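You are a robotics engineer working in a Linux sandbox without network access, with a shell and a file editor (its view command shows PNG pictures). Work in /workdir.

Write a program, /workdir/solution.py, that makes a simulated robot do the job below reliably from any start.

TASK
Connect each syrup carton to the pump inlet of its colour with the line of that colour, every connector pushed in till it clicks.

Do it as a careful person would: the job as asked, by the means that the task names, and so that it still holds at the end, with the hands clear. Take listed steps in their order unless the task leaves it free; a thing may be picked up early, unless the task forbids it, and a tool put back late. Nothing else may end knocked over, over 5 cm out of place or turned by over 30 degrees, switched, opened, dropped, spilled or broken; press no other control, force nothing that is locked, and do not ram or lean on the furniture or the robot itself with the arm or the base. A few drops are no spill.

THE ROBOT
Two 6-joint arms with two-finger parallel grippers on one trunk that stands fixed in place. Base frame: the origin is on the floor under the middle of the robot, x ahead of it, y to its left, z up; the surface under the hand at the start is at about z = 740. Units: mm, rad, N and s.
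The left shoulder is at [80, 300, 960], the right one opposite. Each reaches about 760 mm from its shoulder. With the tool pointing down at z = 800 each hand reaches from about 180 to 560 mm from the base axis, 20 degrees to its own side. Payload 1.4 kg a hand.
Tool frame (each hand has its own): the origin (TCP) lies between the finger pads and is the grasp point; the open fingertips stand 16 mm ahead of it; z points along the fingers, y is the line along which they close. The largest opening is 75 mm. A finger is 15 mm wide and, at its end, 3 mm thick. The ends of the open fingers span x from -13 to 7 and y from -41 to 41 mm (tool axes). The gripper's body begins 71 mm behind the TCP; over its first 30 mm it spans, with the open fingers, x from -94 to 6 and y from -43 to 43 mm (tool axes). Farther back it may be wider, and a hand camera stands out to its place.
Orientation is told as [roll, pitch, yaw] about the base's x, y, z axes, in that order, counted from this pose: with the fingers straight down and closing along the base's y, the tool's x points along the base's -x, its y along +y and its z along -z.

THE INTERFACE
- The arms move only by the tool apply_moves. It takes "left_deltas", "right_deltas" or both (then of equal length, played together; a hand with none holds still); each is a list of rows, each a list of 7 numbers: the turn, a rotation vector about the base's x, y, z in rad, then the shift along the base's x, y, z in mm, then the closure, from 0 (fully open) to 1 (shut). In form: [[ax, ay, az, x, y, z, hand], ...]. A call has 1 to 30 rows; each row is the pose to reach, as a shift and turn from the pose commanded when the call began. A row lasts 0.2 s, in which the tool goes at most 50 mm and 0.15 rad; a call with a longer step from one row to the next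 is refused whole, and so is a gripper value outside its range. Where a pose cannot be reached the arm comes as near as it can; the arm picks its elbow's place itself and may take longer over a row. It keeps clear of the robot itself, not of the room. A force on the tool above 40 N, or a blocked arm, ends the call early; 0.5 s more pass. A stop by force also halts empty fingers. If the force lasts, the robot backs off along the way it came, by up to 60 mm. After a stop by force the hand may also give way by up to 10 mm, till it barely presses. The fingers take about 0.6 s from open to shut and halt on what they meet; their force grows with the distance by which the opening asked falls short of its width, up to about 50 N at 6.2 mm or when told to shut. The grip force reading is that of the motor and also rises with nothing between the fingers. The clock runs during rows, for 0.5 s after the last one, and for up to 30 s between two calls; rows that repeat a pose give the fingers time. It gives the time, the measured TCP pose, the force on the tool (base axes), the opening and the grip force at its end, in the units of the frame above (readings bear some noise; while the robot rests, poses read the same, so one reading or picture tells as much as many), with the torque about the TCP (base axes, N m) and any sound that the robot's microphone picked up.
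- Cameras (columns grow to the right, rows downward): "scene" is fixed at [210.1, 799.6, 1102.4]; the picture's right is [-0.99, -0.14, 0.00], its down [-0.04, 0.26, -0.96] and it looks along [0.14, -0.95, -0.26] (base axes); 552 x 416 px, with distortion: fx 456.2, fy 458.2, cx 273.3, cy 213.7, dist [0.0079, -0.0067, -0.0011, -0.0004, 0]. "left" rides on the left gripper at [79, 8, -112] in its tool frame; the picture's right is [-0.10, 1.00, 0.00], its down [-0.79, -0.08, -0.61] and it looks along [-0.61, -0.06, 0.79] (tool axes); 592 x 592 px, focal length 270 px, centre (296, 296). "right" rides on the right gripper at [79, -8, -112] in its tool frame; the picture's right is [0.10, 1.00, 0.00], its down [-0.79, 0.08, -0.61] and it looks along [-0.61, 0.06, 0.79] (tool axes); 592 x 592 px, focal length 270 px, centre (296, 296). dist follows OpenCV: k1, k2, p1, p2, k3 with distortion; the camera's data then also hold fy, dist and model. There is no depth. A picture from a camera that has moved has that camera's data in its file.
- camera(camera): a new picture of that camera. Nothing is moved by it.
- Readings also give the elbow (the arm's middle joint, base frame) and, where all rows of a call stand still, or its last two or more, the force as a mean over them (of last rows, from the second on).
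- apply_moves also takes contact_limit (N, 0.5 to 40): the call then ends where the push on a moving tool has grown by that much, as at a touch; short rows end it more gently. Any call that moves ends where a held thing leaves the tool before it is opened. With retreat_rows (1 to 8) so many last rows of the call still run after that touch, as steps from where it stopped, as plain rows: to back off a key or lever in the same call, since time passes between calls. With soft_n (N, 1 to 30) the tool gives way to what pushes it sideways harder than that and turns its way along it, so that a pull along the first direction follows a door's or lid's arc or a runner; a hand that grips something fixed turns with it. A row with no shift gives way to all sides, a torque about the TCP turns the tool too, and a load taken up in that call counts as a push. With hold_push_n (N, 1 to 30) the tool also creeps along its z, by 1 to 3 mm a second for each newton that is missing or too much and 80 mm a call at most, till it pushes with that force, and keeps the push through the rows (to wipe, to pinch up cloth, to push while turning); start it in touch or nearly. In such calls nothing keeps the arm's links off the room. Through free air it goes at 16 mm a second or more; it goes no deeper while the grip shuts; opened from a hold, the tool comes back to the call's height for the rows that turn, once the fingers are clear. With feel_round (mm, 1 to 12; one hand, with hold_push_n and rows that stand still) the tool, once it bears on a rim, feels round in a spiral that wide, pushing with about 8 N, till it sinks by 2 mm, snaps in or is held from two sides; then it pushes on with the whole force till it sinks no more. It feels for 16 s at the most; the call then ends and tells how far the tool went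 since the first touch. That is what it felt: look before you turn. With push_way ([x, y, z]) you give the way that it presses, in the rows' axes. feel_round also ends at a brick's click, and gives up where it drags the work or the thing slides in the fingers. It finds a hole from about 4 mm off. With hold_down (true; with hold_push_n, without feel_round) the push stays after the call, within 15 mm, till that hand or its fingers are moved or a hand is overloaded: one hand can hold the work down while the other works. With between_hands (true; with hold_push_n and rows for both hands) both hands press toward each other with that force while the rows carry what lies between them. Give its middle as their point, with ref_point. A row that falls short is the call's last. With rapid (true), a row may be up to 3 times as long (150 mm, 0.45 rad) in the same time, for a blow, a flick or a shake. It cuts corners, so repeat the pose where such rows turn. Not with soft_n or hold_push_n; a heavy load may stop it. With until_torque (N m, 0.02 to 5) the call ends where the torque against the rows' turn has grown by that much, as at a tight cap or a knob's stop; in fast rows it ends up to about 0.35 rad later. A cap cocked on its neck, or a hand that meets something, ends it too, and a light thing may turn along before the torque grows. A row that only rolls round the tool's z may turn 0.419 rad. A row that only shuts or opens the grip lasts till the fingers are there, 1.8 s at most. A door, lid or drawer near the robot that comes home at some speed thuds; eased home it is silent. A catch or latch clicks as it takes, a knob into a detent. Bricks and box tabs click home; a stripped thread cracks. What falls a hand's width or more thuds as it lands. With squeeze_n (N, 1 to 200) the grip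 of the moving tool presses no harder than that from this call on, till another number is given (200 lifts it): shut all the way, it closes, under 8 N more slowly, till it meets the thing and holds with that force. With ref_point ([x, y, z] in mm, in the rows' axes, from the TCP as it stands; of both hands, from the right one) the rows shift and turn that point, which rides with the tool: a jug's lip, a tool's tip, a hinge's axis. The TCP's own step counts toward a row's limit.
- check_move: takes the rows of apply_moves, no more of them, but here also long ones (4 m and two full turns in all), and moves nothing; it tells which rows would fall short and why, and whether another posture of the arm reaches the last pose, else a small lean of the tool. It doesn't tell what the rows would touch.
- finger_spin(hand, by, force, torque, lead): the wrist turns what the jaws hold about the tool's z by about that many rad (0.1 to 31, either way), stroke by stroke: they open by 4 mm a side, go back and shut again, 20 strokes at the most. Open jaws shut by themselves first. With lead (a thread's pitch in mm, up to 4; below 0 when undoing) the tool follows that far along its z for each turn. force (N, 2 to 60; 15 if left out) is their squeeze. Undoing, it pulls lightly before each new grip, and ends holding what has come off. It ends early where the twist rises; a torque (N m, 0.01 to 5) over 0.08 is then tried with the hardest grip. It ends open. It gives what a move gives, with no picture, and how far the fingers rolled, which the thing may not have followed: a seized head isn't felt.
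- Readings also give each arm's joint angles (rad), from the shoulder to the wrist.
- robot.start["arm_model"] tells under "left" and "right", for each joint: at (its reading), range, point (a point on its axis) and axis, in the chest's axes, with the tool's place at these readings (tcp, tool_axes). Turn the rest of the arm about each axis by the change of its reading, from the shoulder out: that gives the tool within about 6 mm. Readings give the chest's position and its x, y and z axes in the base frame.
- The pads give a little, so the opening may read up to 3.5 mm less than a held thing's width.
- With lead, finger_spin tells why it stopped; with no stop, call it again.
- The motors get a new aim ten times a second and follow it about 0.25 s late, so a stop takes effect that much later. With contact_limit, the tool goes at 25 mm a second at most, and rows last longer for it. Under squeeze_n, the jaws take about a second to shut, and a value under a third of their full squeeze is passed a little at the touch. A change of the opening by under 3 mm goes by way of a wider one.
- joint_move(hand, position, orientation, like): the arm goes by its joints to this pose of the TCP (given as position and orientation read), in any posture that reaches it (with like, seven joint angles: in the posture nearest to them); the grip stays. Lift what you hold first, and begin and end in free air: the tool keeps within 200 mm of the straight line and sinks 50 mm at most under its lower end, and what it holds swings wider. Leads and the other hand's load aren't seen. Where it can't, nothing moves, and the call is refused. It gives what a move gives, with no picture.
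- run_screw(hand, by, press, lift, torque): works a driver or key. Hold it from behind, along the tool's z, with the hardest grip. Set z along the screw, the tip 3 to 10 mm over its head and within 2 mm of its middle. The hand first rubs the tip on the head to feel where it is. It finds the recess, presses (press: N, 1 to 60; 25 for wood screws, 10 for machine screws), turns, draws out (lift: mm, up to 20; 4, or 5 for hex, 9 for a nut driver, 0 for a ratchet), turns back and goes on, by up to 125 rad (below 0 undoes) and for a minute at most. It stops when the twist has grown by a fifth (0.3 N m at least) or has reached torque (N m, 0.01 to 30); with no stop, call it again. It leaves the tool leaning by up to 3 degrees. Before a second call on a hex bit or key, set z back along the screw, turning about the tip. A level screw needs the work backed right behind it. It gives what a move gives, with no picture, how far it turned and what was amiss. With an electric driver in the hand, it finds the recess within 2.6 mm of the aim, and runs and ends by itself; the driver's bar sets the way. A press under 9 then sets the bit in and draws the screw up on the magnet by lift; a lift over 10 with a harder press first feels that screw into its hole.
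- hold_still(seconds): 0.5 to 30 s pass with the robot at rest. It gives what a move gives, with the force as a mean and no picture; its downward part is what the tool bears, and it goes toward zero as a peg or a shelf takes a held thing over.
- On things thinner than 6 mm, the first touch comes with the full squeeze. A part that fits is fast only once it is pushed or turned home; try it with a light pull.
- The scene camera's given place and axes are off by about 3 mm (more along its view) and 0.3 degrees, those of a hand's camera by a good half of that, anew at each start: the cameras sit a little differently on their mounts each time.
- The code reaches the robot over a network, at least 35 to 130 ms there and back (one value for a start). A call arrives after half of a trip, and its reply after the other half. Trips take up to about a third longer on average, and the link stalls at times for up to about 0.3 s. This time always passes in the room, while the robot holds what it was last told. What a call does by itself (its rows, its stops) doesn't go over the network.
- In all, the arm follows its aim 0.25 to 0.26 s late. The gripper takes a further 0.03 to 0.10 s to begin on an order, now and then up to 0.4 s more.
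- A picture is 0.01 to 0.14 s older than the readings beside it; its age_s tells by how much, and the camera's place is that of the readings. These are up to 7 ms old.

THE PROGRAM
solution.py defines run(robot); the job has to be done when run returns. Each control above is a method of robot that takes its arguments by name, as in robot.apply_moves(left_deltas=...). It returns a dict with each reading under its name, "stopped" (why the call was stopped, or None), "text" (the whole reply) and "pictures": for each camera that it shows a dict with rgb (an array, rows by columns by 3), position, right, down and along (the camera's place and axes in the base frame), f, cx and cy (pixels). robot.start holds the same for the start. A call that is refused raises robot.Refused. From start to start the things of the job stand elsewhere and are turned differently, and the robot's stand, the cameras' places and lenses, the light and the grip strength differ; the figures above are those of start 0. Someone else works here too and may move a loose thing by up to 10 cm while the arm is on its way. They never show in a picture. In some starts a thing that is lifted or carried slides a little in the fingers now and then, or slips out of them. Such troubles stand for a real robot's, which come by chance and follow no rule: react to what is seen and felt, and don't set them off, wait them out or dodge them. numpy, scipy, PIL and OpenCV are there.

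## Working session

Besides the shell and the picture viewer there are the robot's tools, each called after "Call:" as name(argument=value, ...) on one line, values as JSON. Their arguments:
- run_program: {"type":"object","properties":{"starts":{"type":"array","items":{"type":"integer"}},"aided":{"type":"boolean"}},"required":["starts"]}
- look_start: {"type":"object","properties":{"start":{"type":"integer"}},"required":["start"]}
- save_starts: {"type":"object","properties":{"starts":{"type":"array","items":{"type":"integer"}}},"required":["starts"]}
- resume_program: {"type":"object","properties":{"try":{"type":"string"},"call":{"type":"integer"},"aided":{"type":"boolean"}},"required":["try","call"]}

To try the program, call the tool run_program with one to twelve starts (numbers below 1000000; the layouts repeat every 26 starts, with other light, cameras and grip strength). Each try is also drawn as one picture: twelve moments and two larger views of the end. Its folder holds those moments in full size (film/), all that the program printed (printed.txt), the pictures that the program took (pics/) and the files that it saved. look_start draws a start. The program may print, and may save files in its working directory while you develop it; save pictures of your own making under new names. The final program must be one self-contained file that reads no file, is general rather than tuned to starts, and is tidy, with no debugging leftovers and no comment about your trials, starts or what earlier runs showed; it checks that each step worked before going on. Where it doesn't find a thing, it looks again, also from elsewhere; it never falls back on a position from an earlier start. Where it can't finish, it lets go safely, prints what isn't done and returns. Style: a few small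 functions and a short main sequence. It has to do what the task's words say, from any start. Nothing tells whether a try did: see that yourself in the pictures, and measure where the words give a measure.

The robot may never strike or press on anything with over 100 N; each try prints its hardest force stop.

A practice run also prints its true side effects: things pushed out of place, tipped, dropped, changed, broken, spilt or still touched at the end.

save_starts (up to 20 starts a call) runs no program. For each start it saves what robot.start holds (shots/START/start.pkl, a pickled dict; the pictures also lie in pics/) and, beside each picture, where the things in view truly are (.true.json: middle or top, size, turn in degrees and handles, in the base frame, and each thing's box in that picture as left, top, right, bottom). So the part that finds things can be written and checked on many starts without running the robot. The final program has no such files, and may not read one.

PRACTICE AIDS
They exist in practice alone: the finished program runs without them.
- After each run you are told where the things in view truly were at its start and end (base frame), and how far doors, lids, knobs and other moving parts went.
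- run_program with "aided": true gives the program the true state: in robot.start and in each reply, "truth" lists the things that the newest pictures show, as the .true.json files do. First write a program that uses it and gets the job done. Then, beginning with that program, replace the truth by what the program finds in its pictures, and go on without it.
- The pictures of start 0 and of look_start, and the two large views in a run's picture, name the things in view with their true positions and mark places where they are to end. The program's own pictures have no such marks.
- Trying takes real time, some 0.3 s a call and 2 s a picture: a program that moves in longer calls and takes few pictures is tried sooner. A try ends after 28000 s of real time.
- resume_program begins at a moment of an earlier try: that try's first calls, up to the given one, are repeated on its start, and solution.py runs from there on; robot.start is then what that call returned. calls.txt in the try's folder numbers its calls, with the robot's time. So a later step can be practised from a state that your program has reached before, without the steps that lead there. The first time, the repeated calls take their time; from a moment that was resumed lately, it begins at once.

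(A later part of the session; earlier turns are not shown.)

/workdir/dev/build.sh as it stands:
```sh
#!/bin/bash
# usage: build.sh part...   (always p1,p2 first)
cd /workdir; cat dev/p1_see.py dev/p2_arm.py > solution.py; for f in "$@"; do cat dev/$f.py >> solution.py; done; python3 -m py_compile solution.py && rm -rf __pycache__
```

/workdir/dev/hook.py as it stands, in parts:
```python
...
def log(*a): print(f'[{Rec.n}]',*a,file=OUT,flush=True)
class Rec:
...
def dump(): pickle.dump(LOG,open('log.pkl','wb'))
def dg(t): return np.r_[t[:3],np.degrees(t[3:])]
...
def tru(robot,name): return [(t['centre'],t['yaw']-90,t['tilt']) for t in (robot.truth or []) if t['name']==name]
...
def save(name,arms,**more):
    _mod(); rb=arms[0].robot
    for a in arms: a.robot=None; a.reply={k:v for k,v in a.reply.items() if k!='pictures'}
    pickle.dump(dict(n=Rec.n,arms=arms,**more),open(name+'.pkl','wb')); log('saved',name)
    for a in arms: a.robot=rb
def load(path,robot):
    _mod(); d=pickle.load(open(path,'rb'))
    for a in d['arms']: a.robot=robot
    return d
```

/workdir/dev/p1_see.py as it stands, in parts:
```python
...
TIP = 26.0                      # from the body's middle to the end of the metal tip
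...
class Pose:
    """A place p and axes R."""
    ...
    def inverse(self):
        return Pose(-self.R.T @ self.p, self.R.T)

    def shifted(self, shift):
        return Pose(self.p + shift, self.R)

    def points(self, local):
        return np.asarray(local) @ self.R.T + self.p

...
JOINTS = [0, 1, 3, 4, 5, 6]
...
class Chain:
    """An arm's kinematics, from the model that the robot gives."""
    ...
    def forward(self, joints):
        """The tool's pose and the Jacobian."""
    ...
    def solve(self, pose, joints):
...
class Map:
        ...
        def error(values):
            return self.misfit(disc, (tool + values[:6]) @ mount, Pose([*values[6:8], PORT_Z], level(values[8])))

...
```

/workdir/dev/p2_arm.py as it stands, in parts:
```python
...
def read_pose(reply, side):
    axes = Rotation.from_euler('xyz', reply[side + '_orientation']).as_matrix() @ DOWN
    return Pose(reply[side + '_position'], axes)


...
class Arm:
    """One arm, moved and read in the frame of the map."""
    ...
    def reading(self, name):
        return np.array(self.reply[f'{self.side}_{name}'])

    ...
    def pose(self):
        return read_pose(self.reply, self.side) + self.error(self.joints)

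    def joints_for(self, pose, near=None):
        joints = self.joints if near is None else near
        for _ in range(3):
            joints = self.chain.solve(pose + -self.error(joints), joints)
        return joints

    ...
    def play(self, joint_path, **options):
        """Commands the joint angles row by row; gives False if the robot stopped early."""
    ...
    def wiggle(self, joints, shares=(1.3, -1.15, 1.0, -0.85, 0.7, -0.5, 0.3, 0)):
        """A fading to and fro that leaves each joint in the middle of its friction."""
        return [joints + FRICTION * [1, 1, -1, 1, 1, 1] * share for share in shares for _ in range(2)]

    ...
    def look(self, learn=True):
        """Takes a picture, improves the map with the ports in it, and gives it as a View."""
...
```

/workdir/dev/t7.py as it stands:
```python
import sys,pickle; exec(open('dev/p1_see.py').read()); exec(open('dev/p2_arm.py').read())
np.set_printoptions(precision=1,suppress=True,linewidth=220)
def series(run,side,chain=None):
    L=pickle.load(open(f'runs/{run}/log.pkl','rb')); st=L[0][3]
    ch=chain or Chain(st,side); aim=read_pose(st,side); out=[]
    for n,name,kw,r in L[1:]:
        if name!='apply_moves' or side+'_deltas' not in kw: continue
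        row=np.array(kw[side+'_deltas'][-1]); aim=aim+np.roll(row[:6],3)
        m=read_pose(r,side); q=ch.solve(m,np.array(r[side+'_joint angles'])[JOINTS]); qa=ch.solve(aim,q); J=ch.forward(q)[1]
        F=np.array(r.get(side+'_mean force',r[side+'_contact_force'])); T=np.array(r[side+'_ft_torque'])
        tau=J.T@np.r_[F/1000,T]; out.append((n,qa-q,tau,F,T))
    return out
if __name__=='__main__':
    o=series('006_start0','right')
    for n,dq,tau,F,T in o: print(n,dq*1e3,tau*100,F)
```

```bash
cd /workdir; cat > dev/exp3.py <<'EOF'
K=np.array([80,80,80,10,10,10.])*1e3
def run(robot):
    robot=Rec(robot); d=load('/workdir/runs/007_start0/s2.pkl',robot); R,L=arms=d['arms']; W=R.world; a=R; held=d['held']
    # true commanded pose
    aim=None
    for run_,upto in (('006_start0',35),('007_start0',6)):
        LL=pickle.load(open(f'/workdir/runs/{run_}/log.pkl','rb'))
        if aim is None: aim=read_pose(LL[0][3],'right')
        for n,name,kw,r in LL[1:]:
            if n<=upto and name=='apply_moves' and 'right_deltas' in kw: aim=aim+np.roll(np.array(kw['right_deltas'][-1][:6]),3)
    a.aim=aim
    def dq(): return a.chain.solve(a.aim,a.joints)-a.joints
    try:
        log(dq()*1e3)
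        port=W.port(('green','pump')); data=[]
        def tipJ(q):
            t,J=a.chain.forward(q); r=t.R@held.points([TIP,0,0]); return J[:3]+np.cross(J[3:].T,r).T
        for off in ([0,-10,8],):
            g=port@Pose([-TIP,off[1],off[2]],np.eye(3))@held.inverse()
            a.play(a.wiggle(a.joints_for(g.shifted([-5,0,0])))); log(dg(a.pose-g),dq()*1e3)
            q=a.joints_for(g)
            for F in ([2,0,0],[5,0,0],[10,0,0],[15,0,0],[20,0,0],[25,0,0],[25,5,0],[25,-5,0],[25,0,5],[25,0,-5],[25,0,0],[15,0,0],[5,0,0],[0,0,0]):
                qc=q+tipJ(q).T@F/K
                a.play([qc]*3); Fm=a.reading('mean force')
                log(F,'err',dg(a.pose-g),'tip',(a.pose@held).points([TIP,0,0])-port.p,'dq',dq()*1e3,'F',Fm,a.reading('ft_torque')*100,'tau',-tipJ(a.joints).T@Fm/100)
                data.append((dq(),tipJ(a.joints),Fm))
                if F==[20,0,0]: a.look(); log(tru(robot,'green connector'),(a.pose@held).p)
        pickle.dump(data,open('k.pkl','wb'))
    finally: dump()
EOF
dev/build.sh hook exp3; tail -5 runs/007_start0/calls.txt; cat runs/007_start0/calls.txt | wc -l
```

```text
40 69.5 s camera
41 69.8 s camera
42 88.5 s apply_moves
43 88.7 s camera
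44 88.9 s camera
44
```

Call:
resume_program(try="runs/007_start0", call=41, aided=true)

```text
start 0: the program ran to its end; ended at 95 s after 16 calls; force stops 0; side effects: green line a is still touched; picture: runs/008_start0/film.png
truly, at the start (base frame, mm): red syrup line middle [322.0, 296.0, 744.0]; red connector middle [432.0, 268.0, 748.0], turned 54.0 degrees; red connector middle [382.0, 200.0, 748.0], turned 54.0 degrees; green syrup line middle [308.0, -74.0, 744.0]; green connector middle [421.0, -86.0, 748.0], turned 62.0 degrees; green connector middle [382.0, -161.0, 748.0], turned 62.0 degrees; orange syrup line middle [262.0, 85.0, 744.0]; orange connector middle [365.0, 36.0, 748.0], turned 86.0 degrees; orange connector middle [370.0, 120.0, 748.0], turned 86.0 degrees; yellow syrup line middle [257.0, -291.0, 744.0]; yellow connector middle [357.0, -345.0, 748.0], turned 83.0 degrees; yellow connector middle [367.0, -262.0, 748.0], turned 83.0 degrees; cranberry syrup carton middle [551.0, 278.0, 820.0], turned -91.0 degrees; orange syrup carton middle [552.0, -203.0, 820.0], turned -90.0 degrees; napkin caddy middle [417.0, 482.0, 758.0], turned -90.0 degrees; lime syrup carton middle [552.0, 163.0, 820.0], turned -90.0 degrees
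truly, at the end (base frame, mm): red syrup line middle [322.0, 296.0, 744.0]; red connector middle [432.0, 268.0, 748.0], turned 54.0 degrees; red connector middle [382.0, 200.0, 748.0], turned 54.0 degrees; green syrup line middle [334.0, 23.0, 760.0]; green connector middle [455.0, 48.0, 793.0], turned 90.0 degrees; green connector middle [420.0, -35.0, 749.0], turned 83.0 degrees; orange syrup line middle [262.0, 85.0, 744.0]; orange connector middle [365.0, 36.0, 748.0], turned 86.0 degrees; orange connector middle [370.0, 120.0, 748.0], turned 86.0 degrees; yellow syrup line middle [257.0, -291.0, 744.0]; yellow connector middle [357.0, -345.0, 748.0], turned 83.0 degrees; yellow connector middle [367.0, -262.0, 748.0], turned 83.0 degrees; lime syrup carton middle [552.0, 163.0, 820.0], turned -90.0 degrees; cranberry syrup carton middle [551.0, 278.0, 820.0], turned -91.0 degrees; napkin caddy middle [417.0, 482.0, 758.0], turned -90.0 degrees; orange syrup carton middle [552.0, -203.0, 820.0], turned -90.0 degrees
```

```bash
cd /workdir; cat runs/008_start0/dev.txt
```

```text
[0] [-5.  -7.7 -2.5 -7.   5.  -2.5]
[1] [-8.6 -2.9 -9.2 -0.9  0.8  0.1] [ -1.6 -13.8  -7.8   0.2   1.8  -0.3]
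[2] [2, 0, 0] err [-0.9 -5.2 -6.6 -0.3  0.2 -0.7] tip [ -0.9 -15.8   1.3] dq [ -5.5  -7.  -23.4 -15.5  14.1  -8.8] F [-4.  -3.1 -1.7] [ 5. 12.  1.] tau [ -1.2 -16.4 -22.5 -12.7   0.7   0.8]
[3] [5, 0, 0] err [ 0.7 -4.5 -5.  -0.1 -0.1 -0.8] tip [  0.7 -15.1   3.1] dq [-18.3  -9.  -30.  -51.1  42.4  -8.2] F [-6.4 -5.3 -1.9] [11.  2.  4.] tau [ -0.4 -22.2 -34.2 -20.   -0.4   1.4]
[4] [10, 0, 0] err [ 2.4 -6.3 -4.1 -0.2 -0.3 -1.2] tip [  2.5 -17.1   4.1] dq [ -37.8  -13.8  -41.8 -120.5   87.6  -10.3] F [-8.1 -0.3 -1.9] [-4. 16. -6.] tau [-28.1 -18.  -24.5 -13.8   9.2   0.1]
[5] [15, 0, 0] err [ 3.8 -7.9 -3.5 -0.2 -0.5 -1.5] tip [  4.  -18.9   4.8] dq [ -57.3  -17.3  -57.8 -184.4  135.3   -8.9] F [-13.4  -0.5  -1.4] [-2. 21. -5.] tau [-45.7 -20.7 -34.8 -20.7  13.4   0.2]
[6] [20, 0, 0] err [ 5.  -8.9 -2.9 -0.3 -0.8 -1.7] tip [  5.2 -20.2   5.6] dq [ -78.9  -23.   -70.1 -251.9  179.4   -9.5] F [-18.8  -2.2  -1.5] [-2. 35.  0.] tau [-57.3 -28.  -51.1 -31.   15.8   0.7]
[7] [([456.0, 51.0, 792.0], 1.0, 90), ([420.0, -35.0, 749.0], -7.0, 90)] [454.1  52.  794.9]
[8] [25, 0, 0] err [  6.7 -10.6  -3.   -0.4  -0.8  -2. ] tip [  6.9 -22.    5.6] dq [ -98.4  -28.9  -82.3 -318.8  227.    -9. ] F [-24.6  -4.2  -1. ] [ 0. 36. -7.] tau [-68.8 -33.3 -67.1 -41.6  17.5   1.3]
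[9]   >> apply_moves stopped in row 4 (right hand): the arm was blocked; the commanded pose is now the measured one ['stops so far: 1', 'stopped in row 4 (right hand): the arm was blocked; the commanded pose is now the measured one']
[9] [25, 5, 0] err [ 0.6 -4.2 -5.1 -0.1  0.  -0.7] tip [  0.6 -14.7   2.9] dq [ 0.  0. -0.  0. -0. -0.] F [-23.9  -6.4  -0.8] [-2.  4.  1.] tau [-59.6 -34.5 -70.7 -44.2  14.6   1.7]
[10]   >> apply_moves stopped in row 6 (right hand): the arm was blocked; the commanded pose is now the measured one ['stops so far: 2', 'stopped in row 6 (right hand): the arm was blocked; the commanded pose is now the measured one']
[10] [25, -5, 0] err [ 1.2 -6.7 -5.7 -0.7 -0.  -0.5] tip [  1.2 -17.2   2.3] dq [ 0.  0. -0.  0. -0. -0.] F [-23.3   5.4  -1.5] [ 0. -4. 10.] tau [-106.6  -23.8  -40.7  -24.4   32.6   -1.4]
[11]   >> apply_moves stopped in row 7 (right hand): the arm was blocked; the commanded pose is now the measured one ['stops so far: 3', 'stopped in row 7 (right hand): the arm was blocked; the commanded pose is now the measured one']
[11] [25, 0, 5] err [ 1.  -7.  -4.2  0.4 -0.2 -1.3] tip [  1.  -17.8   3.9] dq [ 0.  0. -0.  0.  0.  0.] F [-26.9  -6.2  -5.7] [ 1. -4. -1.] tau [-70.2 -62.5 -93.5 -53.8  21.7   1.8]
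[12]   >> apply_moves None ['stops so far: 3']
[12] [25, 0, -5] err [  5.9 -13.2  -4.   -0.3  -0.6  -2.4] tip [  6.1 -24.9   4.4] dq [ -95.2    8.9  -71.4 -255.4  186.1  -16.7] F [-28.8  -8.2   2.1] [ 3. 13. -5.] tau [-66.  -25.5 -76.3 -50.3  12.5   2.5]
[13]   >> apply_moves None ['stops so far: 3']
[13] [25, 0, 0] err [  7.4 -13.6  -2.1  -0.3  -0.7  -2.6] tip [  7.5 -25.4   6.4] dq [ -93.2  -23.1  -87.6 -323.1  227.   -16.2] F [-30.4 -10.3  -2.1] [11. 33. -4.] tau [-62.  -51.1 -99.5 -61.3  14.1   3.1]
[14]   >> apply_moves None ['stops so far: 3']
[14] [15, 0, 0] err [  4.3 -10.6  -2.9  -0.3  -0.4  -2. ] tip [  4.4 -22.    5.4] dq [ -54.2  -13.2  -59.8 -191.8  131.8  -15.9] F [-15.9  -2.5  -0.8] [15. 24.  2.] tau [-45.7 -21.9 -43.3 -26.8  12.1   0.8]
[15]   >> apply_moves None ['stops so far: 3']
[15] [5, 0, 0] err [ 1.8 -7.9 -3.8 -0.2  0.  -1.4] tip [  1.8 -18.9   4.2] dq [-13.2  -3.9 -31.  -61.   39.8 -14.2] F [-4.   2.8 -1.1] [13.  7. -4.] tau [-26.3  -6.5  -5.1  -2.2   9.3  -0.7]
[16]   >> apply_moves None ['stops so far: 3']
[16] [0, 0, 0] err [-0.2 -6.1 -4.3 -0.2  0.2 -1.1] tip [ -0.2 -16.9   3.6] dq [  6.    1.5 -17.7   4.6  -5.5 -13.8] F [-2.  -2.1 -2.1] [18.  0.  1.] tau [  1.5 -15.4 -17.   -8.8   0.6   0.6]
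```

```bash
cd /workdir
cat > dev/exp4.py <<'EOF'
K=np.array([80,80,80,10,10,10.])*1e3
def true_aim():
    aim=None
    for run_,upto in (('006_start0',35),('007_start0',6)):
        LL=pickle.load(open(f'/workdir/runs/{run_}/log.pkl','rb'))
        if aim is None: aim=read_pose(LL[0][3],'right')
        for n,name,kw,r in LL[1:]:
            if n<=upto and name=='apply_moves' and 'right_deltas' in kw: aim=aim+np.roll(np.array(kw['right_deltas'][-1][:6]),3)
    return aim
def run(robot):
    robot=Rec(robot); d=load('/workdir/runs/007_start0/s2.pkl',robot); R,L=arms=d['arms']; W=R.world; a=R; held=d['held']
    a.aim=true_aim()
    def dq(): return a.chain.solve(a.aim,a.joints)-a.joints
    try:
        port=W.port(('green','pump'))
        g=port@Pose([-TIP-30,0,10],np.eye(3))@held.inverse(); q=a.joints_for(g)
        s=np.array([1,1,-1,1,1,1.])
        a.play([q-.05*s]*3)
        for k in list(range(-44,13,4))+list(range(8,-81,-4)):
            a.play([q+k*1e-3*s]); log(k,(a.joints-q)*s*1e3,dq()*s*1e3)
        for k in range(3):
            a.reply=robot.hold_still(seconds=2); log('hold',(a.joints-q)*s*1e3)
    finally: dump()
EOF
dev/build.sh hook exp4
```

```text
(no output)
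```

Call:
resume_program(try="runs/007_start0", call=41)

```text
start 0: the program ran to its end; ended at 112 s after 42 calls; force stops 0; side effects: green line a is still touched; picture: runs/009_start0/film.png
truly, at the start (base frame, mm): red syrup line middle [322.0, 296.0, 744.0]; red connector middle [432.0, 268.0, 748.0], turned 54.0 degrees; red connector middle [382.0, 200.0, 748.0], turned 54.0 degrees; green syrup line middle [308.0, -74.0, 744.0]; green connector middle [421.0, -86.0, 748.0], turned 62.0 degrees; green connector middle [382.0, -161.0, 748.0], turned 62.0 degrees; orange syrup line middle [262.0, 85.0, 744.0]; orange connector middle [365.0, 36.0, 748.0], turned 86.0 degrees; orange connector middle [370.0, 120.0, 748.0], turned 86.0 degrees; yellow syrup line middle [257.0, -291.0, 744.0]; yellow connector middle [357.0, -345.0, 748.0], turned 83.0 degrees; yellow connector middle [367.0, -262.0, 748.0], turned 83.0 degrees; cranberry syrup carton middle [551.0, 278.0, 820.0], turned -91.0 degrees; orange syrup carton middle [552.0, -203.0, 820.0], turned -90.0 degrees; napkin caddy middle [417.0, 482.0, 758.0], turned -90.0 degrees; lime syrup carton middle [552.0, 163.0, 820.0], turned -90.0 degrees
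truly, at the end (base frame, mm): red syrup line middle [322.0, 296.0, 744.0]; red connector middle [432.0, 268.0, 748.0], turned 54.0 degrees; red connector middle [382.0, 200.0, 748.0], turned 54.0 degrees; green syrup line middle [326.0, 13.0, 766.0]; green connector middle [442.0, 41.0, 801.0], turned 91.0 degrees; green connector middle [420.0, -36.0, 749.0], turned 86.0 degrees; orange syrup line middle [262.0, 85.0, 744.0]; orange connector middle [365.0, 36.0, 748.0], turned 86.0 degrees; orange connector middle [370.0, 120.0, 748.0], turned 86.0 degrees; yellow syrup line middle [257.0, -291.0, 744.0]; yellow connector middle [357.0, -345.0, 748.0], turned 83.0 degrees; yellow connector middle [367.0, -262.0, 748.0], turned 83.0 degrees; cranberry syrup carton middle [551.0, 278.0, 820.0], turned -91.0 degrees; lime syrup carton middle [552.0, 163.0, 820.0], turned -90.0 degrees; napkin caddy middle [417.0, 482.0, 758.0], turned -90.0 degrees; orange syrup carton middle [552.0, -203.0, 820.0], turned -90.0 degrees
```

```bash
cd /workdir; cat runs/009_start0/dev.txt
```

```text
[2] -44 [-40.9 -18.1 -35.4 -36.1 -35.3 -42. ] [ -3.1 -25.9  -8.6  -7.9  -8.7  -2. ]
[3] -40 [-37.  -17.7 -33.4 -32.6 -33.5 -39.6] [ -3.  -22.3  -6.6  -7.4  -6.5  -0.4]
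[4] -36 [-35.8 -17.4 -32.9 -32.1 -33.1 -40. ] [ -0.2 -18.6  -3.1  -3.9  -2.9   4. ]
[5] -32 [-34.9 -15.4 -29.8 -27.9 -33.4 -37. ] [  2.9 -16.6  -2.2  -4.1   1.4   5. ]
[6] -28 [-34.9 -17.6 -34.2 -33.5 -36.6 -41. ] [  6.9 -10.4   6.2   5.5   8.6  13. ]
[7] -24 [-32.3 -15.6 -29.3 -27.8 -34.1 -36.3] [ 8.3 -8.4  5.3  3.8 10.1 12.3]
[8] -20 [-28.2 -15.7 -29.9 -28.5 -34.6 -32.2] [ 8.2 -4.3  9.9  8.5 14.6 12.2]
[9] -16 [-24.3 -16.5 -30.3 -27.8 -34.4 -28.1] [ 8.3  0.5 14.3 11.8 18.4 12.1]
[10] -12 [-19.6 -16.5 -32.8 -32.5 -33.6 -26. ] [ 7.6  4.5 20.8 20.5 21.6 14. ]
[11] -8 [-17.1 -15.7 -27.7 -18.7 -31.9 -25.1] [ 9.1  7.7 19.7 10.7 23.9 17.1]
[12] -4 [-13.1 -15.5 -25.6 -15.4 -29.2 -21.5] [ 9.1 11.5 21.6 11.4 25.2 17.5]
[13] 0 [ -5.1 -14.7 -22.  -11.1 -20.5 -13.7] [ 5.1 14.7 22.  11.1 20.5 13.7]
[14] 4 [ -3.5 -14.5 -21.4  -9.7 -16.7  -9.9] [ 7.5 18.5 25.4 13.7 20.7 13.9]
[15] 8 [  0.  -14.3 -16.3  -8.  -13.8  -6.5] [ 8.  22.3 24.3 16.  21.8 14.5]
[16] 12 [  3.2 -13.4 -11.6  -4.  -12.4  -3.6] [ 8.8 25.4 23.6 16.  24.4 15.6]
[17] 8 [  3.1 -14.  -13.1  -6.5 -12.3  -3.2] [ 4.9 22.  21.1 14.5 20.3 11.2]
[18] 4 [  2.9 -12.9  -9.8  -1.8 -11.5  -1.8] [ 1.1 16.9 13.8  5.8 15.5  5.8]
[19] 0 [  0.3 -13.1 -12.7  -5.8 -11.2  -3.1] [-0.3 13.1 12.7  5.8 11.2  3.1]
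[20] -4 [ -1.6 -12.6 -11.6  -5.7 -11.6  -3.9] [-2.4  8.6  7.6  1.7  7.6 -0.1]
[21] -8 [ -2.4 -12.9 -11.6  -6.  -12.1  -4.8] [-5.6  4.9  3.6 -2.   4.1 -3.2]
[22] -12 [ -4.3 -15.  -15.2  -8.4 -13.   -4.6] [-7.7  3.   3.2 -3.6  1.  -7.4]
[23] -16 [ -6.6 -14.9 -13.8  -7.9 -13.7  -6. ] [ -9.4  -1.1  -2.2  -8.1  -2.3 -10. ]
[24] -20 [ -9.6 -14.4 -13.6  -7.2 -12.7  -6. ] [-10.4  -5.6  -6.4 -12.8  -7.3 -14. ]
[25] -24 [-13.1 -14.8 -12.9  -5.4 -13.3  -9.3] [-10.9  -9.2 -11.1 -18.6 -10.7 -14.7]
[26] -28 [-17.2 -14.9 -13.1  -4.6 -12.3 -12.2] [-10.8 -13.1 -14.9 -23.4 -15.7 -15.8]
[27] -32 [-25.  -16.3 -17.1  -9.9 -22.3 -18.7] [ -7.  -15.7 -14.9 -22.1  -9.7 -13.3]
[28] -36 [-27.  -17.5 -20.7 -12.9 -24.1 -22.4] [ -9.  -18.5 -15.3 -23.1 -11.9 -13.6]
[29] -40 [-30.3 -16.7 -19.2 -10.6 -25.7 -23.8] [ -9.7 -23.3 -20.8 -29.4 -14.3 -16.2]
[30] -44 [-35.1 -17.9 -20.2 -12.  -29.9 -29.4] [ -8.9 -26.1 -23.8 -32.  -14.1 -14.6]
[31] -48 [-36.9 -18.2 -33.  -20.8 -29.5 -27.3] [-11.1 -29.8 -15.  -27.2 -18.5 -20.7]
[32] -52 [-38.9 -18.  -34.3 -27.2 -31.1 -30.8] [-13.1 -34.  -17.7 -24.8 -20.9 -21.2]
[33] -56 [-43.5 -19.6 -41.1 -35.5 -36.9 -39.1] [-12.5 -36.4 -14.9 -20.5 -19.1 -16.9]
[34] -60 [-46.4 -19.7 -42.4 -39.6 -41.  -46.2] [-13.6 -40.3 -17.6 -20.4 -19.  -13.8]
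[35] -64 [-52.6 -22.3 -45.3 -42.4 -46.5 -52.1] [-11.4 -41.7 -18.7 -21.6 -17.5 -11.9]
[36] -68 [-60.4 -28.  -47.3 -45.1 -56.4 -54.9] [ -7.6 -40.  -20.7 -22.9 -11.6 -13.1]
[37] -72 [-60.9 -35.8 -59.5 -53.2 -57.1 -57.3] [-11.1 -36.2 -12.5 -18.8 -14.9 -14.7]
[38] -76 [-67.2 -35.2 -58.  -54.3 -57.5 -60.7] [ -8.8 -40.8 -18.  -21.7 -18.5 -15.3]
[39] -80 [-70.3 -41.3 -63.1 -57.5 -60.3 -65.1] [ -9.7 -38.7 -16.9 -22.5 -19.7 -14.9]
[40] hold [-71.6 -43.  -65.9 -60.9 -62.6 -67.2]
[41] hold [-71.6 -43.1 -65.5 -59.2 -61.5 -65.2]
[42] hold [-71.9 -44.1 -67.3 -60.2 -61.6 -65.5]
```

```bash
cd /workdir; python3 - <<'EOF'
exec(open('dev/t7.py').read().split("if __name__")[0])
L=pickle.load(open('runs/009_start0/log.pkl','rb'))
st=pickle.load(open('shots/0/start.pkl','rb')); ch=Chain(st,'right')
q0=np.array(L[1][3]['right_joint angles'])[JOINTS]
for n,name,kw,r in L[1:14]+L[-6:]:
    q=np.array(r['right_joint angles'])[JOINTS]
    print(n,(q-q0)*1e3,(read_pose(r,'right')-ch.forward(q)[0])*[1,1,1,1e3,1e3,1e3], r['right_position'],r['right_orientation'])
print(L[-1][3]['right_joint angles'])
EOF
```

```text
1 [0. 0. 0. 0. 0. 0.] [-0.3 -0.4 -0.6 -1.2 -0.1 -1. ] [424.8, 61.2, 826.3] [-0.045, -0.824, 0.073]
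2 [0. 0. 0. 0. 0. 2.] [-0.4 -0.4 -0.6 -2.  -0.1  1.1] [424.7, 61.3, 826.3] [-0.044, -0.824, 0.073]
3 [4. 0. 0. 2. 0. 2.] [-0.  -0.3 -0.2 -1.1 -1.4 -1.7] [423.4, 62.5, 826.5] [-0.045, -0.824, 0.075]
4 [5. 0. 0. 2. 0. 2.] [-0.  -0.2 -0.2 -1.8 -1.4 -1.4] [423.0, 62.9, 826.5] [-0.046, -0.824, 0.077]
5 [5. 0. 0. 2. 0. 2.] [-0.4  0.2 -0.6 -1.9  0.6 -2.4] [422.6, 63.3, 826.1] [-0.046, -0.822, 0.076]
6 [7. 0. 0. 2. 0. 3.] [-0.  -0.4 -0.6 -1.3  0.7  0.7] [422.3, 63.5, 826.1] [-0.044, -0.822, 0.079]
7 [ 9.  2. -1.  4.  0.  5.] [ 0.3  0.1  0.4 -0.4 -1.1 -1.9] [421.7, 64.5, 826.3] [-0.044, -0.822, 0.077]
8 [14.  2. -1.  4.  2.  9.] [ 0.4  0.   0.2  1.1  0.4 -1.4] [420.1, 66.2, 826.2] [-0.039, -0.822, 0.075]
9 [17.  2. -1.  4.  2. 14.] [-0.   0.1  0.4  0.2  0.5 -0.1] [418.6, 67.6, 826.4] [-0.035, -0.822, 0.073]
10 [23.  2. -3.  5.  2. 17.] [ 0.3 -0.7 -0.4  0.  -0.7 -1.1] [417.0, 69.4, 826.1] [-0.031, -0.824, 0.073]
11 [24.  2. -7. 18.  6. 19.] [-0.4  0.1 -0.7 -0.   1.1  2.4] [415.5, 69.1, 826.1] [-0.042, -0.819, 0.082]
12 [28.  2. -8. 21.  7. 23.] [-0.   0.1 -0.4 -0.8 -0.4  1.6] [414.3, 70.3, 826.5] [-0.042, -0.82, 0.082]
13 [ 37.   4. -10.  23.  16.  30.] [ 0.4 -0.   0.5  0.5 -0.5  0.3] [412.3, 72.6, 827.4] [-0.042, -0.825, 0.08]
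37 [-19. -19.  27. -17. -22. -14.] [ 0.5 -0.1 -0.3 -0.2 -1.3 -0.6] [428.5, 54.3, 827.7] [-0.031, -0.817, 0.066]
38 [-26. -19.  28. -23. -22. -19.] [ 0.   0.1 -0.3 -1.1  0.8 -0.7] [431.1, 52.4, 828.0] [-0.032, -0.818, 0.063]
39 [-28. -24.  32. -24. -24. -23.] [ 0.5 -0.1  0.1  0.6 -0.  -1.1] [431.8, 51.2, 829.5] [-0.03, -0.819, 0.063]
40 [-30. -24.  32. -24. -26. -23.] [ 0.2  0.1  0.3  1.  -1.2  1.2] [432.0, 50.9, 829.6] [-0.028, -0.819, 0.063]
41 [-30. -26.  32. -24. -26. -23.] [ 0.  -0.3 -0.6 -0.6  0.  -0.8] [432.0, 50.7, 829.7] [-0.028, -0.819, 0.061]
42 [-30. -26.  34. -24. -26. -23.] [ 0.4 -0.   0.   1.  -1.2 -0.8] [431.9, 50.4, 829.7] [-0.028, -0.819, 0.061]
[0.895, 0.691, 0.0, 1.648, 0.201, 2.164, 0.656]
```

```bash
cd /workdir
cat > dev/exp5.py <<'EOF'
K=np.array([80,80,80,10,10,10.])*1e3
def true_aim():
    aim=None
    for run_,upto in (('006_start0',35),('007_start0',6)):
        LL=pickle.load(open(f'/workdir/runs/{run_}/log.pkl','rb'))
        if aim is None: aim=read_pose(LL[0][3],'right')
        for n,name,kw,r in LL[1:]:
            if n<=upto and name=='apply_moves' and 'right_deltas' in kw: aim=aim+np.roll(np.array(kw['right_deltas'][-1][:6]),3)
    return aim
Arm.joints=property(lambda s:s.reading('joint angles')[JOINTS])
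Arm.pose=property(lambda s:s.chain.forward(s.joints)[0]+s.error(s.joints))
def run(robot):
    robot=Rec(robot); d=load('/workdir/runs/007_start0/s2.pkl',robot); R,L=arms=d['arms']; W=R.world; a=R; held=d['held']
    a.aim=true_aim(); f=np.array([9,28,20,19,19,14.])*1e-3; lag={1:f.copy(),-1:-f}
    def ff(s): return np.where(s>0,lag[1],lag[-1])
    def tipJ(q):
        t,J=a.chain.forward(q); r=t.R@held.points([TIP,0,0]); return J[:3]+np.cross(J[3:].T,r).T
    def tip(): return port.inverse().points((a.pose@held).points([TIP,0,0]))
    def settle(g,s,A=.02):
        q=a.joints_for(g); a.play([q-s*A+ff(-s)]*2+[q-s*A/2+ff(s)]+[q+ff(s)]*2)
        e=a.joints-q
        for j in range(6): lag[s[j]][j]-=.8*e[j]
        log('settle',e*1e3,dg(a.pose-g),tip())
    try:
        port=W.port(('green','pump'))
        g=port@Pose([-TIP-6,0,0],np.eye(3))@held.inverse()
        s=np.sign(a.joints_for(g)-a.joints_for(g.shifted([-20,0,0]))).astype(int); log(s,tipJ(a.joints)*.02*s)
        for k in range(4): settle(g,s)
        for k in range(3): settle(g,-s,.012)
        for k in range(2): settle(g,s)
        a.look(); log(lag[1]*1e3,lag[-1]*1e3,tru(robot,'green connector'),(a.pose@held).p)
        save('s3',arms,held=held,lag=lag)
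        q0=a.joints_for(g); q=a.joints_for(g.shifted([6,0,0])); J=tipJ(q)
        a.play([q0+(q-q0)*k/3+ff(s) for k in (1,2,3)]); log(tip())
        for F in (2,4,6,9,12,16,20):
            a.play([q+ff(s)+J.T@[F,0,0]/K]*2); log(F,tip(),dg(a.pose-g)[3:],a.reading('mean force'))
            if F in(6,20): a.look(); log(tru(robot,'green connector'))
    finally: dump()
EOF
dev/build.sh hook exp5
```

```text
(no output)
```

Call:
resume_program(try="runs/007_start0", call=41, aided=true)

```text
start 0: the program crashed; ended at 87 s after 12 calls; force stops 0; side effects: green line a is still touched; picture: runs/010_start0/film.png
truly, at the start (base frame, mm): red syrup line middle [322.0, 296.0, 744.0]; red connector middle [432.0, 268.0, 748.0], turned 54.0 degrees; red connector middle [382.0, 200.0, 748.0], turned 54.0 degrees; green syrup line middle [308.0, -74.0, 744.0]; green connector middle [421.0, -86.0, 748.0], turned 62.0 degrees; green connector middle [382.0, -161.0, 748.0], turned 62.0 degrees; orange syrup line middle [262.0, 85.0, 744.0]; orange connector middle [365.0, 36.0, 748.0], turned 86.0 degrees; orange connector middle [370.0, 120.0, 748.0], turned 86.0 degrees; yellow syrup line middle [257.0, -291.0, 744.0]; yellow connector middle [357.0, -345.0, 748.0], turned 83.0 degrees; yellow connector middle [367.0, -262.0, 748.0], turned 83.0 degrees; cranberry syrup carton middle [551.0, 278.0, 820.0], turned -91.0 degrees; orange syrup carton middle [552.0, -203.0, 820.0], turned -90.0 degrees; napkin caddy middle [417.0, 482.0, 758.0], turned -90.0 degrees; lime syrup carton middle [552.0, 163.0, 820.0], turned -90.0 degrees
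truly, at the end (base frame, mm): red syrup line middle [322.0, 296.0, 744.0]; red connector middle [432.0, 268.0, 748.0], turned 54.0 degrees; red connector middle [382.0, 200.0, 748.0], turned 54.0 degrees; green syrup line middle [335.0, 29.0, 759.0]; green connector middle [456.0, 65.0, 788.0], turned 92.0 degrees; green connector middle [423.0, -36.0, 749.0], turned 79.0 degrees; orange syrup line middle [262.0, 85.0, 744.0]; orange connector middle [365.0, 36.0, 748.0], turned 86.0 degrees; orange connector middle [370.0, 120.0, 748.0], turned 86.0 degrees; yellow syrup line middle [257.0, -291.0, 744.0]; yellow connector middle [357.0, -345.0, 748.0], turned 83.0 degrees; yellow connector middle [367.0, -262.0, 748.0], turned 83.0 degrees; lime syrup carton middle [552.0, 163.0, 820.0], turned -90.0 degrees; cranberry syrup carton middle [551.0, 278.0, 820.0], turned -91.0 degrees; napkin caddy middle [417.0, 482.0, 758.0], turned -90.0 degrees; orange syrup carton middle [552.0, -203.0, 820.0], turned -90.0 degrees
Traceback (most recent call last):
  File "solution.py", line 641, in run
    a.play([q+ff(s)+J.T@[F,0,0]/K]*2); log(F,tip(),dg(a.pose-g)[3:],a.reading('mean force'))
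                                                                    ~~~~~~~~~^^^^^^^^^^^^^^
  File "solution.py", line 502, in reading
    return np.array(self.reply[f'{self.side}_{name}'])
                    ~~~~~~~~~~^^^^^^^^^^^^^^^^^^^^^^^
KeyError: 'right_mean force'
```

```bash
cd /workdir; cat runs/010_start0/dev.txt
```

```text
[0] [-1  1 -1  1 -1 -1] [[  7.5  -1.9   4.1  -2.6  -2.1   0. ]
 [ -8.3  -2.5   5.5  -3.5   3.   -0.5]
 [ -0.  -10.6   6.8  -2.4  -1.8   0. ]]
[1] settle [-2.7  0.   2.3  4.9 -6.2 -0.7] [-0.7 -1.7 -1.5 -0.2  0.5  0.1] [-6.8 -1.7 -1.8]
[2] settle [ 0.3  6.  -9.7  7.9  0.8 -0.7] [ 0.4  0.5 -0.7 -0.2  0.1  0. ] [-5.7  0.5 -0.8]
[3] settle [ 2.3  0.   9.3 -4.1  2.8  4.4] [-1.9 -1.1 -2.3 -0.1  0.1 -0.1] [-7.9 -1.2 -2.4]
[4] settle [-2.7  0.  -8.7  4.9 -4.2 -0.7] [ 1.7  1.   2.   0.3  0.  -0. ] [-4.3  1.1  2. ]
[5] settle [ 2.3  6.   2.3  4.9 -1.2  3.4] [-2.6 -1.1 -4.2 -0.4  0.5  0. ] [-8.8 -1.1 -4.5]
[6] settle [ 0.3  7.  -8.7  7.9 -2.2 -2.7] [-0.2  0.4 -1.7 -0.3  0.3  0.2] [-6.3  0.4 -1.9]
[7] settle [0.3 2.  2.3 0.9 2.8 1.3] [-0.6 -1.2 -1.6 -0.3  0.1 -0.1] [-6.6 -1.3 -1.7]
[8] settle [ 2.3 -1.   5.3  0.9  4.8  4.4] [-1.5 -1.  -0.9 -0.2 -0.  -0.2] [-7.5 -1.1 -0.9]
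[9] settle [-2.7 -7.  12.3 -8.1 -6.2 -3.6] [-0.4 -1.5  0.1  0.2  0.1  0.2] [-6.5 -1.3 -0. ]
[10] [ 6.6 29.4 23.4 14.  19.5 12.4] [ -6.5 -40.1 -28.5 -29.9 -12.5 -16.5] [([450.0, 63.0, 789.0], 2.0, 90), ([423.0, -36.0, 748.0], -12.0, 90)] [442.   70.7 790.4]
[10] saved s3
[11] [-2.3  1.3 -1.1]
```

```bash
cd /workdir; cat > dev/exp6.py <<'EOF'
K=np.array([80,80,80,10,10,10.])*1e3
Arm.joints=property(lambda s:s.reading('joint angles')[JOINTS])
Arm.pose=property(lambda s:s.chain.forward(s.joints)[0]+s.error(s.joints))
def run(robot):
    robot=Rec(robot); d=load('/workdir/runs/010_start0/s3.pkl',robot); R,L=arms=d['arms']; W=R.world; a=R; held=d['held']; lag=d['lag']
    mid=(lag[1]+lag[-1])/2; f=(lag[1]-lag[-1])/2
    def tipJ(q):
        t,J=a.chain.forward(q); r=t.R@held.points([TIP,0,0]); return J[:3]+np.cross(J[3:].T,r).T
    def tip(): return port.inverse().points((a.pose@held).points([TIP,0,0]))
    try:
        port=W.port(('green','pump'))
        g=port@Pose([-TIP,0,0],np.eye(3))@held.inverse(); q=a.joints_for(g); J=tipJ(q)
        dy=a.joints_for(g.shifted([0,1,0]))-q; dz=a.joints_for(g.shifted([0,0,1]))-q
        N=5
        prev=a.joints
        for call in range(8):
            rows=[]
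            for k in range(8):
                n=call*8+k; r=1+n*4/64; an=n*2*np.pi/8
                qd=q+dy*r*np.cos(an)+dz*r*np.sin(an); v=qd-prev; prev=qd
                way=np.array([0,-np.sin(an),np.cos(an)])
                rows.append(qd+mid+f*np.clip(v/(0.5*np.hypot(dy,dz)*r*.78+1e-4),-1,1)+J.T@(np.array([N,0,0])+0.3*N*way)/K)
            a.play(rows); log(call,r,tip(),dg(a.pose-g)[3:],a.reading('contact_force'))
            if tip()[0]>5: break
        a.look(); log(tru(robot,'green connector'))
        save('s4',arms,held=held,lag=lag)
        q=a.joints_for(g.shifted([8,0,0]))
        for F in (6,9,12,16,20):
            a.play([q+mid+J.T@[F,0,0]/K]*3); log(F,tip(),dg(a.pose-g)[3:],a.reading('contact_force'))
        a.look(); log(tru(robot,'green connector'))
    finally: dump()
EOF
dev/build.sh hook exp6
```

```text
(no output)
```

Call:
resume_program(try="runs/010_start0", call=51, aided=true)

```text
start 0: the program ran to its end; ended at 96 s after 9 calls; force stops 0; side effects: green line a is still touched; picture: runs/011_start0/film.png
truly, at the start (base frame, mm): red syrup line middle [322.0, 296.0, 744.0]; red connector middle [432.0, 268.0, 748.0], turned 54.0 degrees; red connector middle [382.0, 200.0, 748.0], turned 54.0 degrees; green syrup line middle [308.0, -74.0, 744.0]; green connector middle [421.0, -86.0, 748.0], turned 62.0 degrees; green connector middle [382.0, -161.0, 748.0], turned 62.0 degrees; orange syrup line middle [262.0, 85.0, 744.0]; orange connector middle [365.0, 36.0, 748.0], turned 86.0 degrees; orange connector middle [370.0, 120.0, 748.0], turned 86.0 degrees; yellow syrup line middle [257.0, -291.0, 744.0]; yellow connector middle [357.0, -345.0, 748.0], turned 83.0 degrees; yellow connector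 middle [367.0, -262.0, 748.0], turned 83.0 degrees; cranberry syrup carton middle [551.0, 278.0, 820.0], turned -91.0 degrees; orange syrup carton middle [552.0, -203.0, 820.0], turned -90.0 degrees; napkin caddy middle [417.0, 482.0, 758.0], turned -90.0 degrees; lime syrup carton middle [552.0, 163.0, 820.0], turned -90.0 degrees
truly, at the end (base frame, mm): red syrup line middle [322.0, 296.0, 744.0]; red connector middle [432.0, 268.0, 748.0], turned 54.0 degrees; red connector middle [382.0, 200.0, 748.0], turned 54.0 degrees; green syrup line middle [340.0, 31.0, 759.0]; green connector middle [464.0, 64.0, 790.0], turned 90.0 degrees; green connector middle [425.0, -39.0, 749.0], turned 78.0 degrees; orange syrup line middle [262.0, 85.0, 744.0]; orange connector middle [365.0, 36.0, 748.0], turned 86.0 degrees; orange connector middle [370.0, 120.0, 748.0], turned 86.0 degrees; yellow syrup line middle [257.0, -291.0, 744.0]; yellow connector middle [357.0, -345.0, 748.0], turned 83.0 degrees; yellow connector middle [367.0, -262.0, 748.0], turned 83.0 degrees; lime syrup carton middle [552.0, 163.0, 820.0], turned -90.0 degrees; cranberry syrup carton middle [551.0, 278.0, 820.0], turned -91.0 degrees; napkin caddy middle [417.0, 482.0, 758.0], turned -90.0 degrees; orange syrup carton middle [552.0, -203.0, 820.0], turned -90.0 degrees
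```

```bash
cd /workdir; cat runs/011_start0/dev.txt
```

```text
[1] 0 1.4375 [ 5.  -1.1  2.5] [-0.5 -1.3 -0.9] [-10.4 -12.1   0.1]
[2] 1 1.9375 [ 6.1 -2.   1.5] [-0.3 -1.2 -0.9] [ -9.5 -11.8  -0.6]
[3] [([461.0, 64.0, 789.0], 1.0, 91), ([424.0, -37.0, 749.0], -11.0, 90)]
[3] saved s4
[4] 6 [ 6.9 -2.1  1.6] [-0.1 -1.1 -0.9] [-10.7  -5.6  -1.8]
[5] 9 [ 7.8 -3.2  1.7] [-0.1 -1.2 -1.1] [-10.4  -3.4  -1.5]
[6] 12 [10.1 -4.3  3. ] [ 0.  -1.2 -1.2] [-11.    0.2  -2.3]
[7] 16 [11.3 -5.1  3.4] [ 0.1 -1.4 -1.5] [-17.4  -6.3  -3.2]
[8] 20 [13.2 -5.9  4. ] [ 0.3 -1.6 -1.7] [-22.2  -6.5  -3.2]
[9] [([464.0, 64.0, 790.0], 0.0, 91), ([425.0, -39.0, 749.0], -12.0, 90)]
```

```bash
cd /workdir; cat > dev/exp7.py <<'EOF'
K=np.array([80,80,80,10,10,10.])*1e3
Arm.joints=property(lambda s:s.reading('joint angles')[JOINTS])
Arm.pose=property(lambda s:s.chain.forward(s.joints)[0]+s.error(s.joints))
def run(robot):
    robot=Rec(robot); d=load('/workdir/runs/011_start0/s4.pkl',robot); R,L=arms=d['arms']; W=R.world; a=R; held=d['held']; lag=d['lag']
    mid=(lag[1]+lag[-1])/2; f=(lag[1]-lag[-1])/2
    def tipJ(q):
        t,J=a.chain.forward(q); r=t.R@held.points([TIP,0,0]); return J[:3]+np.cross(J[3:].T,r).T
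    def tip(): return port.inverse().points((a.pose@held).points([TIP,0,0]))
    try:
        port=W.port(('green','pump'))
        g=port@Pose([-TIP,0,0],np.eye(3))@held.inverse(); q=a.joints_for(g); J=tipJ(q)
        q=a.joints_for(g.shifted([11,0,0]))
        for F in (12,20,23,26,29,32,35):
            ok=a.play([q+mid+J.T@[F,0,0]/K]*3); log(F,tip(),dg(a.pose-g)[3:],a.reading('contact_force'),dg(a.aim-a.chain.forward(a.joints)[0]))
            if F>20: a.look(); log(tru(robot,'green connector')[:1])
            if not ok: break
        L.look()
    finally: dump()
EOF
dev/build.sh hook exp7
```

```text
(no output)
```

Call:
resume_program(try="runs/011_start0", call=54, aided=true)

```text
start 0: the program ran to its end; ended at 99 s after 11 calls; force stops 0; side effects: green line a is still touched; picture: runs/012_start0/film.png
truly, at the start (base frame, mm): red syrup line middle [322.0, 296.0, 744.0]; red connector middle [432.0, 268.0, 748.0], turned 54.0 degrees; red connector middle [382.0, 200.0, 748.0], turned 54.0 degrees; green syrup line middle [308.0, -74.0, 744.0]; green connector middle [421.0, -86.0, 748.0], turned 62.0 degrees; green connector middle [382.0, -161.0, 748.0], turned 62.0 degrees; orange syrup line middle [262.0, 85.0, 744.0]; orange connector middle [365.0, 36.0, 748.0], turned 86.0 degrees; orange connector middle [370.0, 120.0, 748.0], turned 86.0 degrees; yellow syrup line middle [257.0, -291.0, 744.0]; yellow connector middle [357.0, -345.0, 748.0], turned 83.0 degrees; yellow connector middle [367.0, -262.0, 748.0], turned 83.0 degrees; cranberry syrup carton middle [551.0, 278.0, 820.0], turned -91.0 degrees; orange syrup carton middle [552.0, -203.0, 820.0], turned -90.0 degrees; napkin caddy middle [417.0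, 482.0, 758.0], turned -90.0 degrees; lime syrup carton middle [552.0, 163.0, 820.0], turned -90.0 degrees
truly, at the end (base frame, mm): red syrup line middle [322.0, 296.0, 744.0]; red connector middle [432.0, 268.0, 748.0], turned 54.0 degrees; red connector middle [382.0, 200.0, 748.0], turned 54.0 degrees; green syrup line middle [344.0, 32.0, 760.0]; green connector middle [469.0, 64.0, 790.0], turned 90.0 degrees; green connector middle [427.0, -41.0, 749.0], turned 76.0 degrees; orange syrup line middle [262.0, 85.0, 744.0]; orange connector middle [365.0, 36.0, 748.0], turned 86.0 degrees; orange connector middle [370.0, 120.0, 748.0], turned 86.0 degrees; yellow syrup line middle [257.0, -291.0, 744.0]; yellow connector middle [357.0, -345.0, 748.0], turned 83.0 degrees; yellow connector middle [367.0, -262.0, 748.0], turned 83.0 degrees; lime syrup carton middle [552.0, 163.0, 820.0], turned -90.0 degrees; cranberry syrup carton middle [551.0, 278.0, 820.0], turned -91.0 degrees; napkin caddy middle [417.0, 482.0, 758.0], turned -90.0 degrees; orange syrup carton middle [552.0, -203.0, 820.0], turned -90.0 degrees
```

```bash
cd /workdir; cat runs/012_start0/dev.txt
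```

```text
[1] 12 [10.1 -4.6  1.8] [-0.3 -1.2 -1.2] [-16.8  -8.8  -0.9] [ 59.9  -4.1  48.5   6.2 -11.2  -6.5]
[2] 20 [13.8 -6.7  3.6] [-0.1 -1.5 -1.7] [-20.8  -2.7  -3.3] [ 89.3 -15.3  79.9   9.4 -18.4 -11.8]
[3]   >> apply_moves None ['heard: snap']
[3] 23 [18.9 -8.4  4.2] [ 0.5 -2.  -2.2] [-21.9  -3.7  -3.8] [ 95.6 -19.9  92.3  10.2 -20.7 -13.6]
[4] [([468.0, 64.0, 790.0], 0.0, 91)]
[5] 26 [19.7 -9.6  3.8] [ 0.5 -2.  -2.4] [-28.2  -8.3  -3.4] [105.4 -25.9 105.2  11.4 -23.4 -15.8]
[6] [([468.0, 64.0, 790.0], 0.0, 91)]
[7] 29 [ 21.  -10.6   4.7] [ 0.4 -2.1 -2.5] [-30.7  -6.7  -1.3] [114.1 -32.6 117.1  12.7 -26.  -18. ]
[8] [([469.0, 64.0, 790.0], 0.0, 90)]
[9]   >> apply_moves stopped in row 3 (right hand): the arm was blocked; the commanded pose is now the measured one ['stops so far: 1', 'stopped in row 3 (right hand): the arm was blocked; the commanded pose is now the measured one']
[9] 32 [14.2 -2.4  1.5] [ 0.8 -1.2 -1.1] [1.4 3.6 0.2] [ 0.3 -0.2  0.4  0.  -0.  -0. ]
[10] [([469.0, 64.0, 790.0], 0.0, 90)]
```

```bash
cd /workdir
python3 - <<'EOF'
import json,glob,numpy as np,cv2
f=sorted(glob.glob('/workdir/shots/0/pics/*.true.json')); print(f)
d=json.load(open(f[0])); d=d if isinstance(d,list) else d.get('things',d)
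for t in d:
    if 'line' in t['name'] or 'red conn' in t['name']: print(t)
EOF
```

```text
['/workdir/shots/0/pics/000_left.true.json', '/workdir/shots/0/pics/000_right.true.json', '/workdir/shots/0/pics/000_scene.true.json']
{'name': 'red syrup line', 'centre': [322.0, 296.0, 744.0], 'corners': [[259.0, 283.0, 743.0], [362.0, 214.0, 748.0], [412.0, 282.0, 748.0], [329.0, 364.0, 743.0]], 'top_z': 748.0, 'box': [240, 121, 344, 240]}
{'name': 'red connector', 'centre': [432.0, 268.0, 748.0], 'size': [17.0, 17.0, 53.0], 'yaw': 54.0, 'tilt': 90, 'foot_top_z': [740.0, 757.0], 'box': [277, 238, 295, 267]}
{'name': 'red connector', 'centre': [382.0, 200.0, 748.0], 'size': [17.0, 17.0, 53.0], 'yaw': 54.0, 'tilt': 90, 'foot_top_z': [740.0, 757.0], 'box': [227, 214, 245, 246]}
{'name': 'green syrup line', 'centre': [308.0, -74.0, 744.0], 'corners': [[245.0, -82.0, 743.0], [360.0, -149.0, 748.0], [400.0, -75.0, 748.0], [293.0, -16.0, 743.0]], 'top_z': 748.0, 'box': [0, 160, 95, 266]}
{'name': 'orange syrup line', 'centre': [262.0, 85.0, 744.0], 'corners': [[213.0, 39.0, 743.0], [340.0, 38.0, 748.0], [346.0, 121.0, 748.0], [227.0, 141.0, 743.0]], 'top_z': 748.0, 'box': [63, 99, 180, 220]}
{'name': 'yellow syrup line', 'centre': [257.0, -291.0, 744.0], 'corners': [[206.0, -334.0, 743.0], [333.0, -342.0, 748.0], [343.0, -259.0, 748.0], [225.0, -233.0, 743.0]], 'top_z': 748.0}
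```

```bash
cd /workdir; cat > dev/lay.py <<'EOF'
import json,glob,numpy as np,cv2
from PIL import Image
C={'red':(220,0,0),'green':(0,160,0),'orange':(255,130,0),'yellow':(200,200,0)}
tiles=[]
for s in range(26):
    im=np.full((200,500,3),255,np.uint8); T=[]
    for f in glob.glob(f'/workdir/shots/{s}/pics/*.true.json'):
        d=json.load(open(f)); T+=d if isinstance(d,list) else d.get('things',d)
    P=lambda p:(int(250-p[1]/2),int((570-p[0])/2))
    for t in T:
        c=C.get(t['name'].split()[0],(0,0,0))
        if 'connector' in t['name']:
            a=np.radians(t['yaw']-90); u=np.array([np.cos(a),np.sin(a)]); p=np.array(t['centre'][:2])
            cv2.line(im,P(p-15*u),P(p+15*u),c,7); cv2.line(im,P(p-27*u),P(p+26*u),c,3)
        elif 'line' in t['name']:
            k=np.array(t['corners'])[:,:2]; cv2.polylines(im,[np.array([P(p) for p in k])],True,c,1)
        elif 'carton' in t['name'] or 'pump' in t['name']:
            x,y=t['centre'][:2]; w=50 if 'carton' in t['name'] else 117
            cv2.line(im,P((x-70,y-w)),P((x-70,y+w)),(90,90,90),2)
    cv2.putText(im,str(s),(3,14),0,.5,(0,0,0)); im[-1]=0; im[:,-1]=0; tiles.append(im)
tiles+= [tiles[0]*0]*2
Image.fromarray(np.vstack([np.hstack(tiles[i:i+4]) for i in range(0,28,4)])).save('v/lay.png')
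EOF
python3 dev/lay.py
```

```text
(no output)
```

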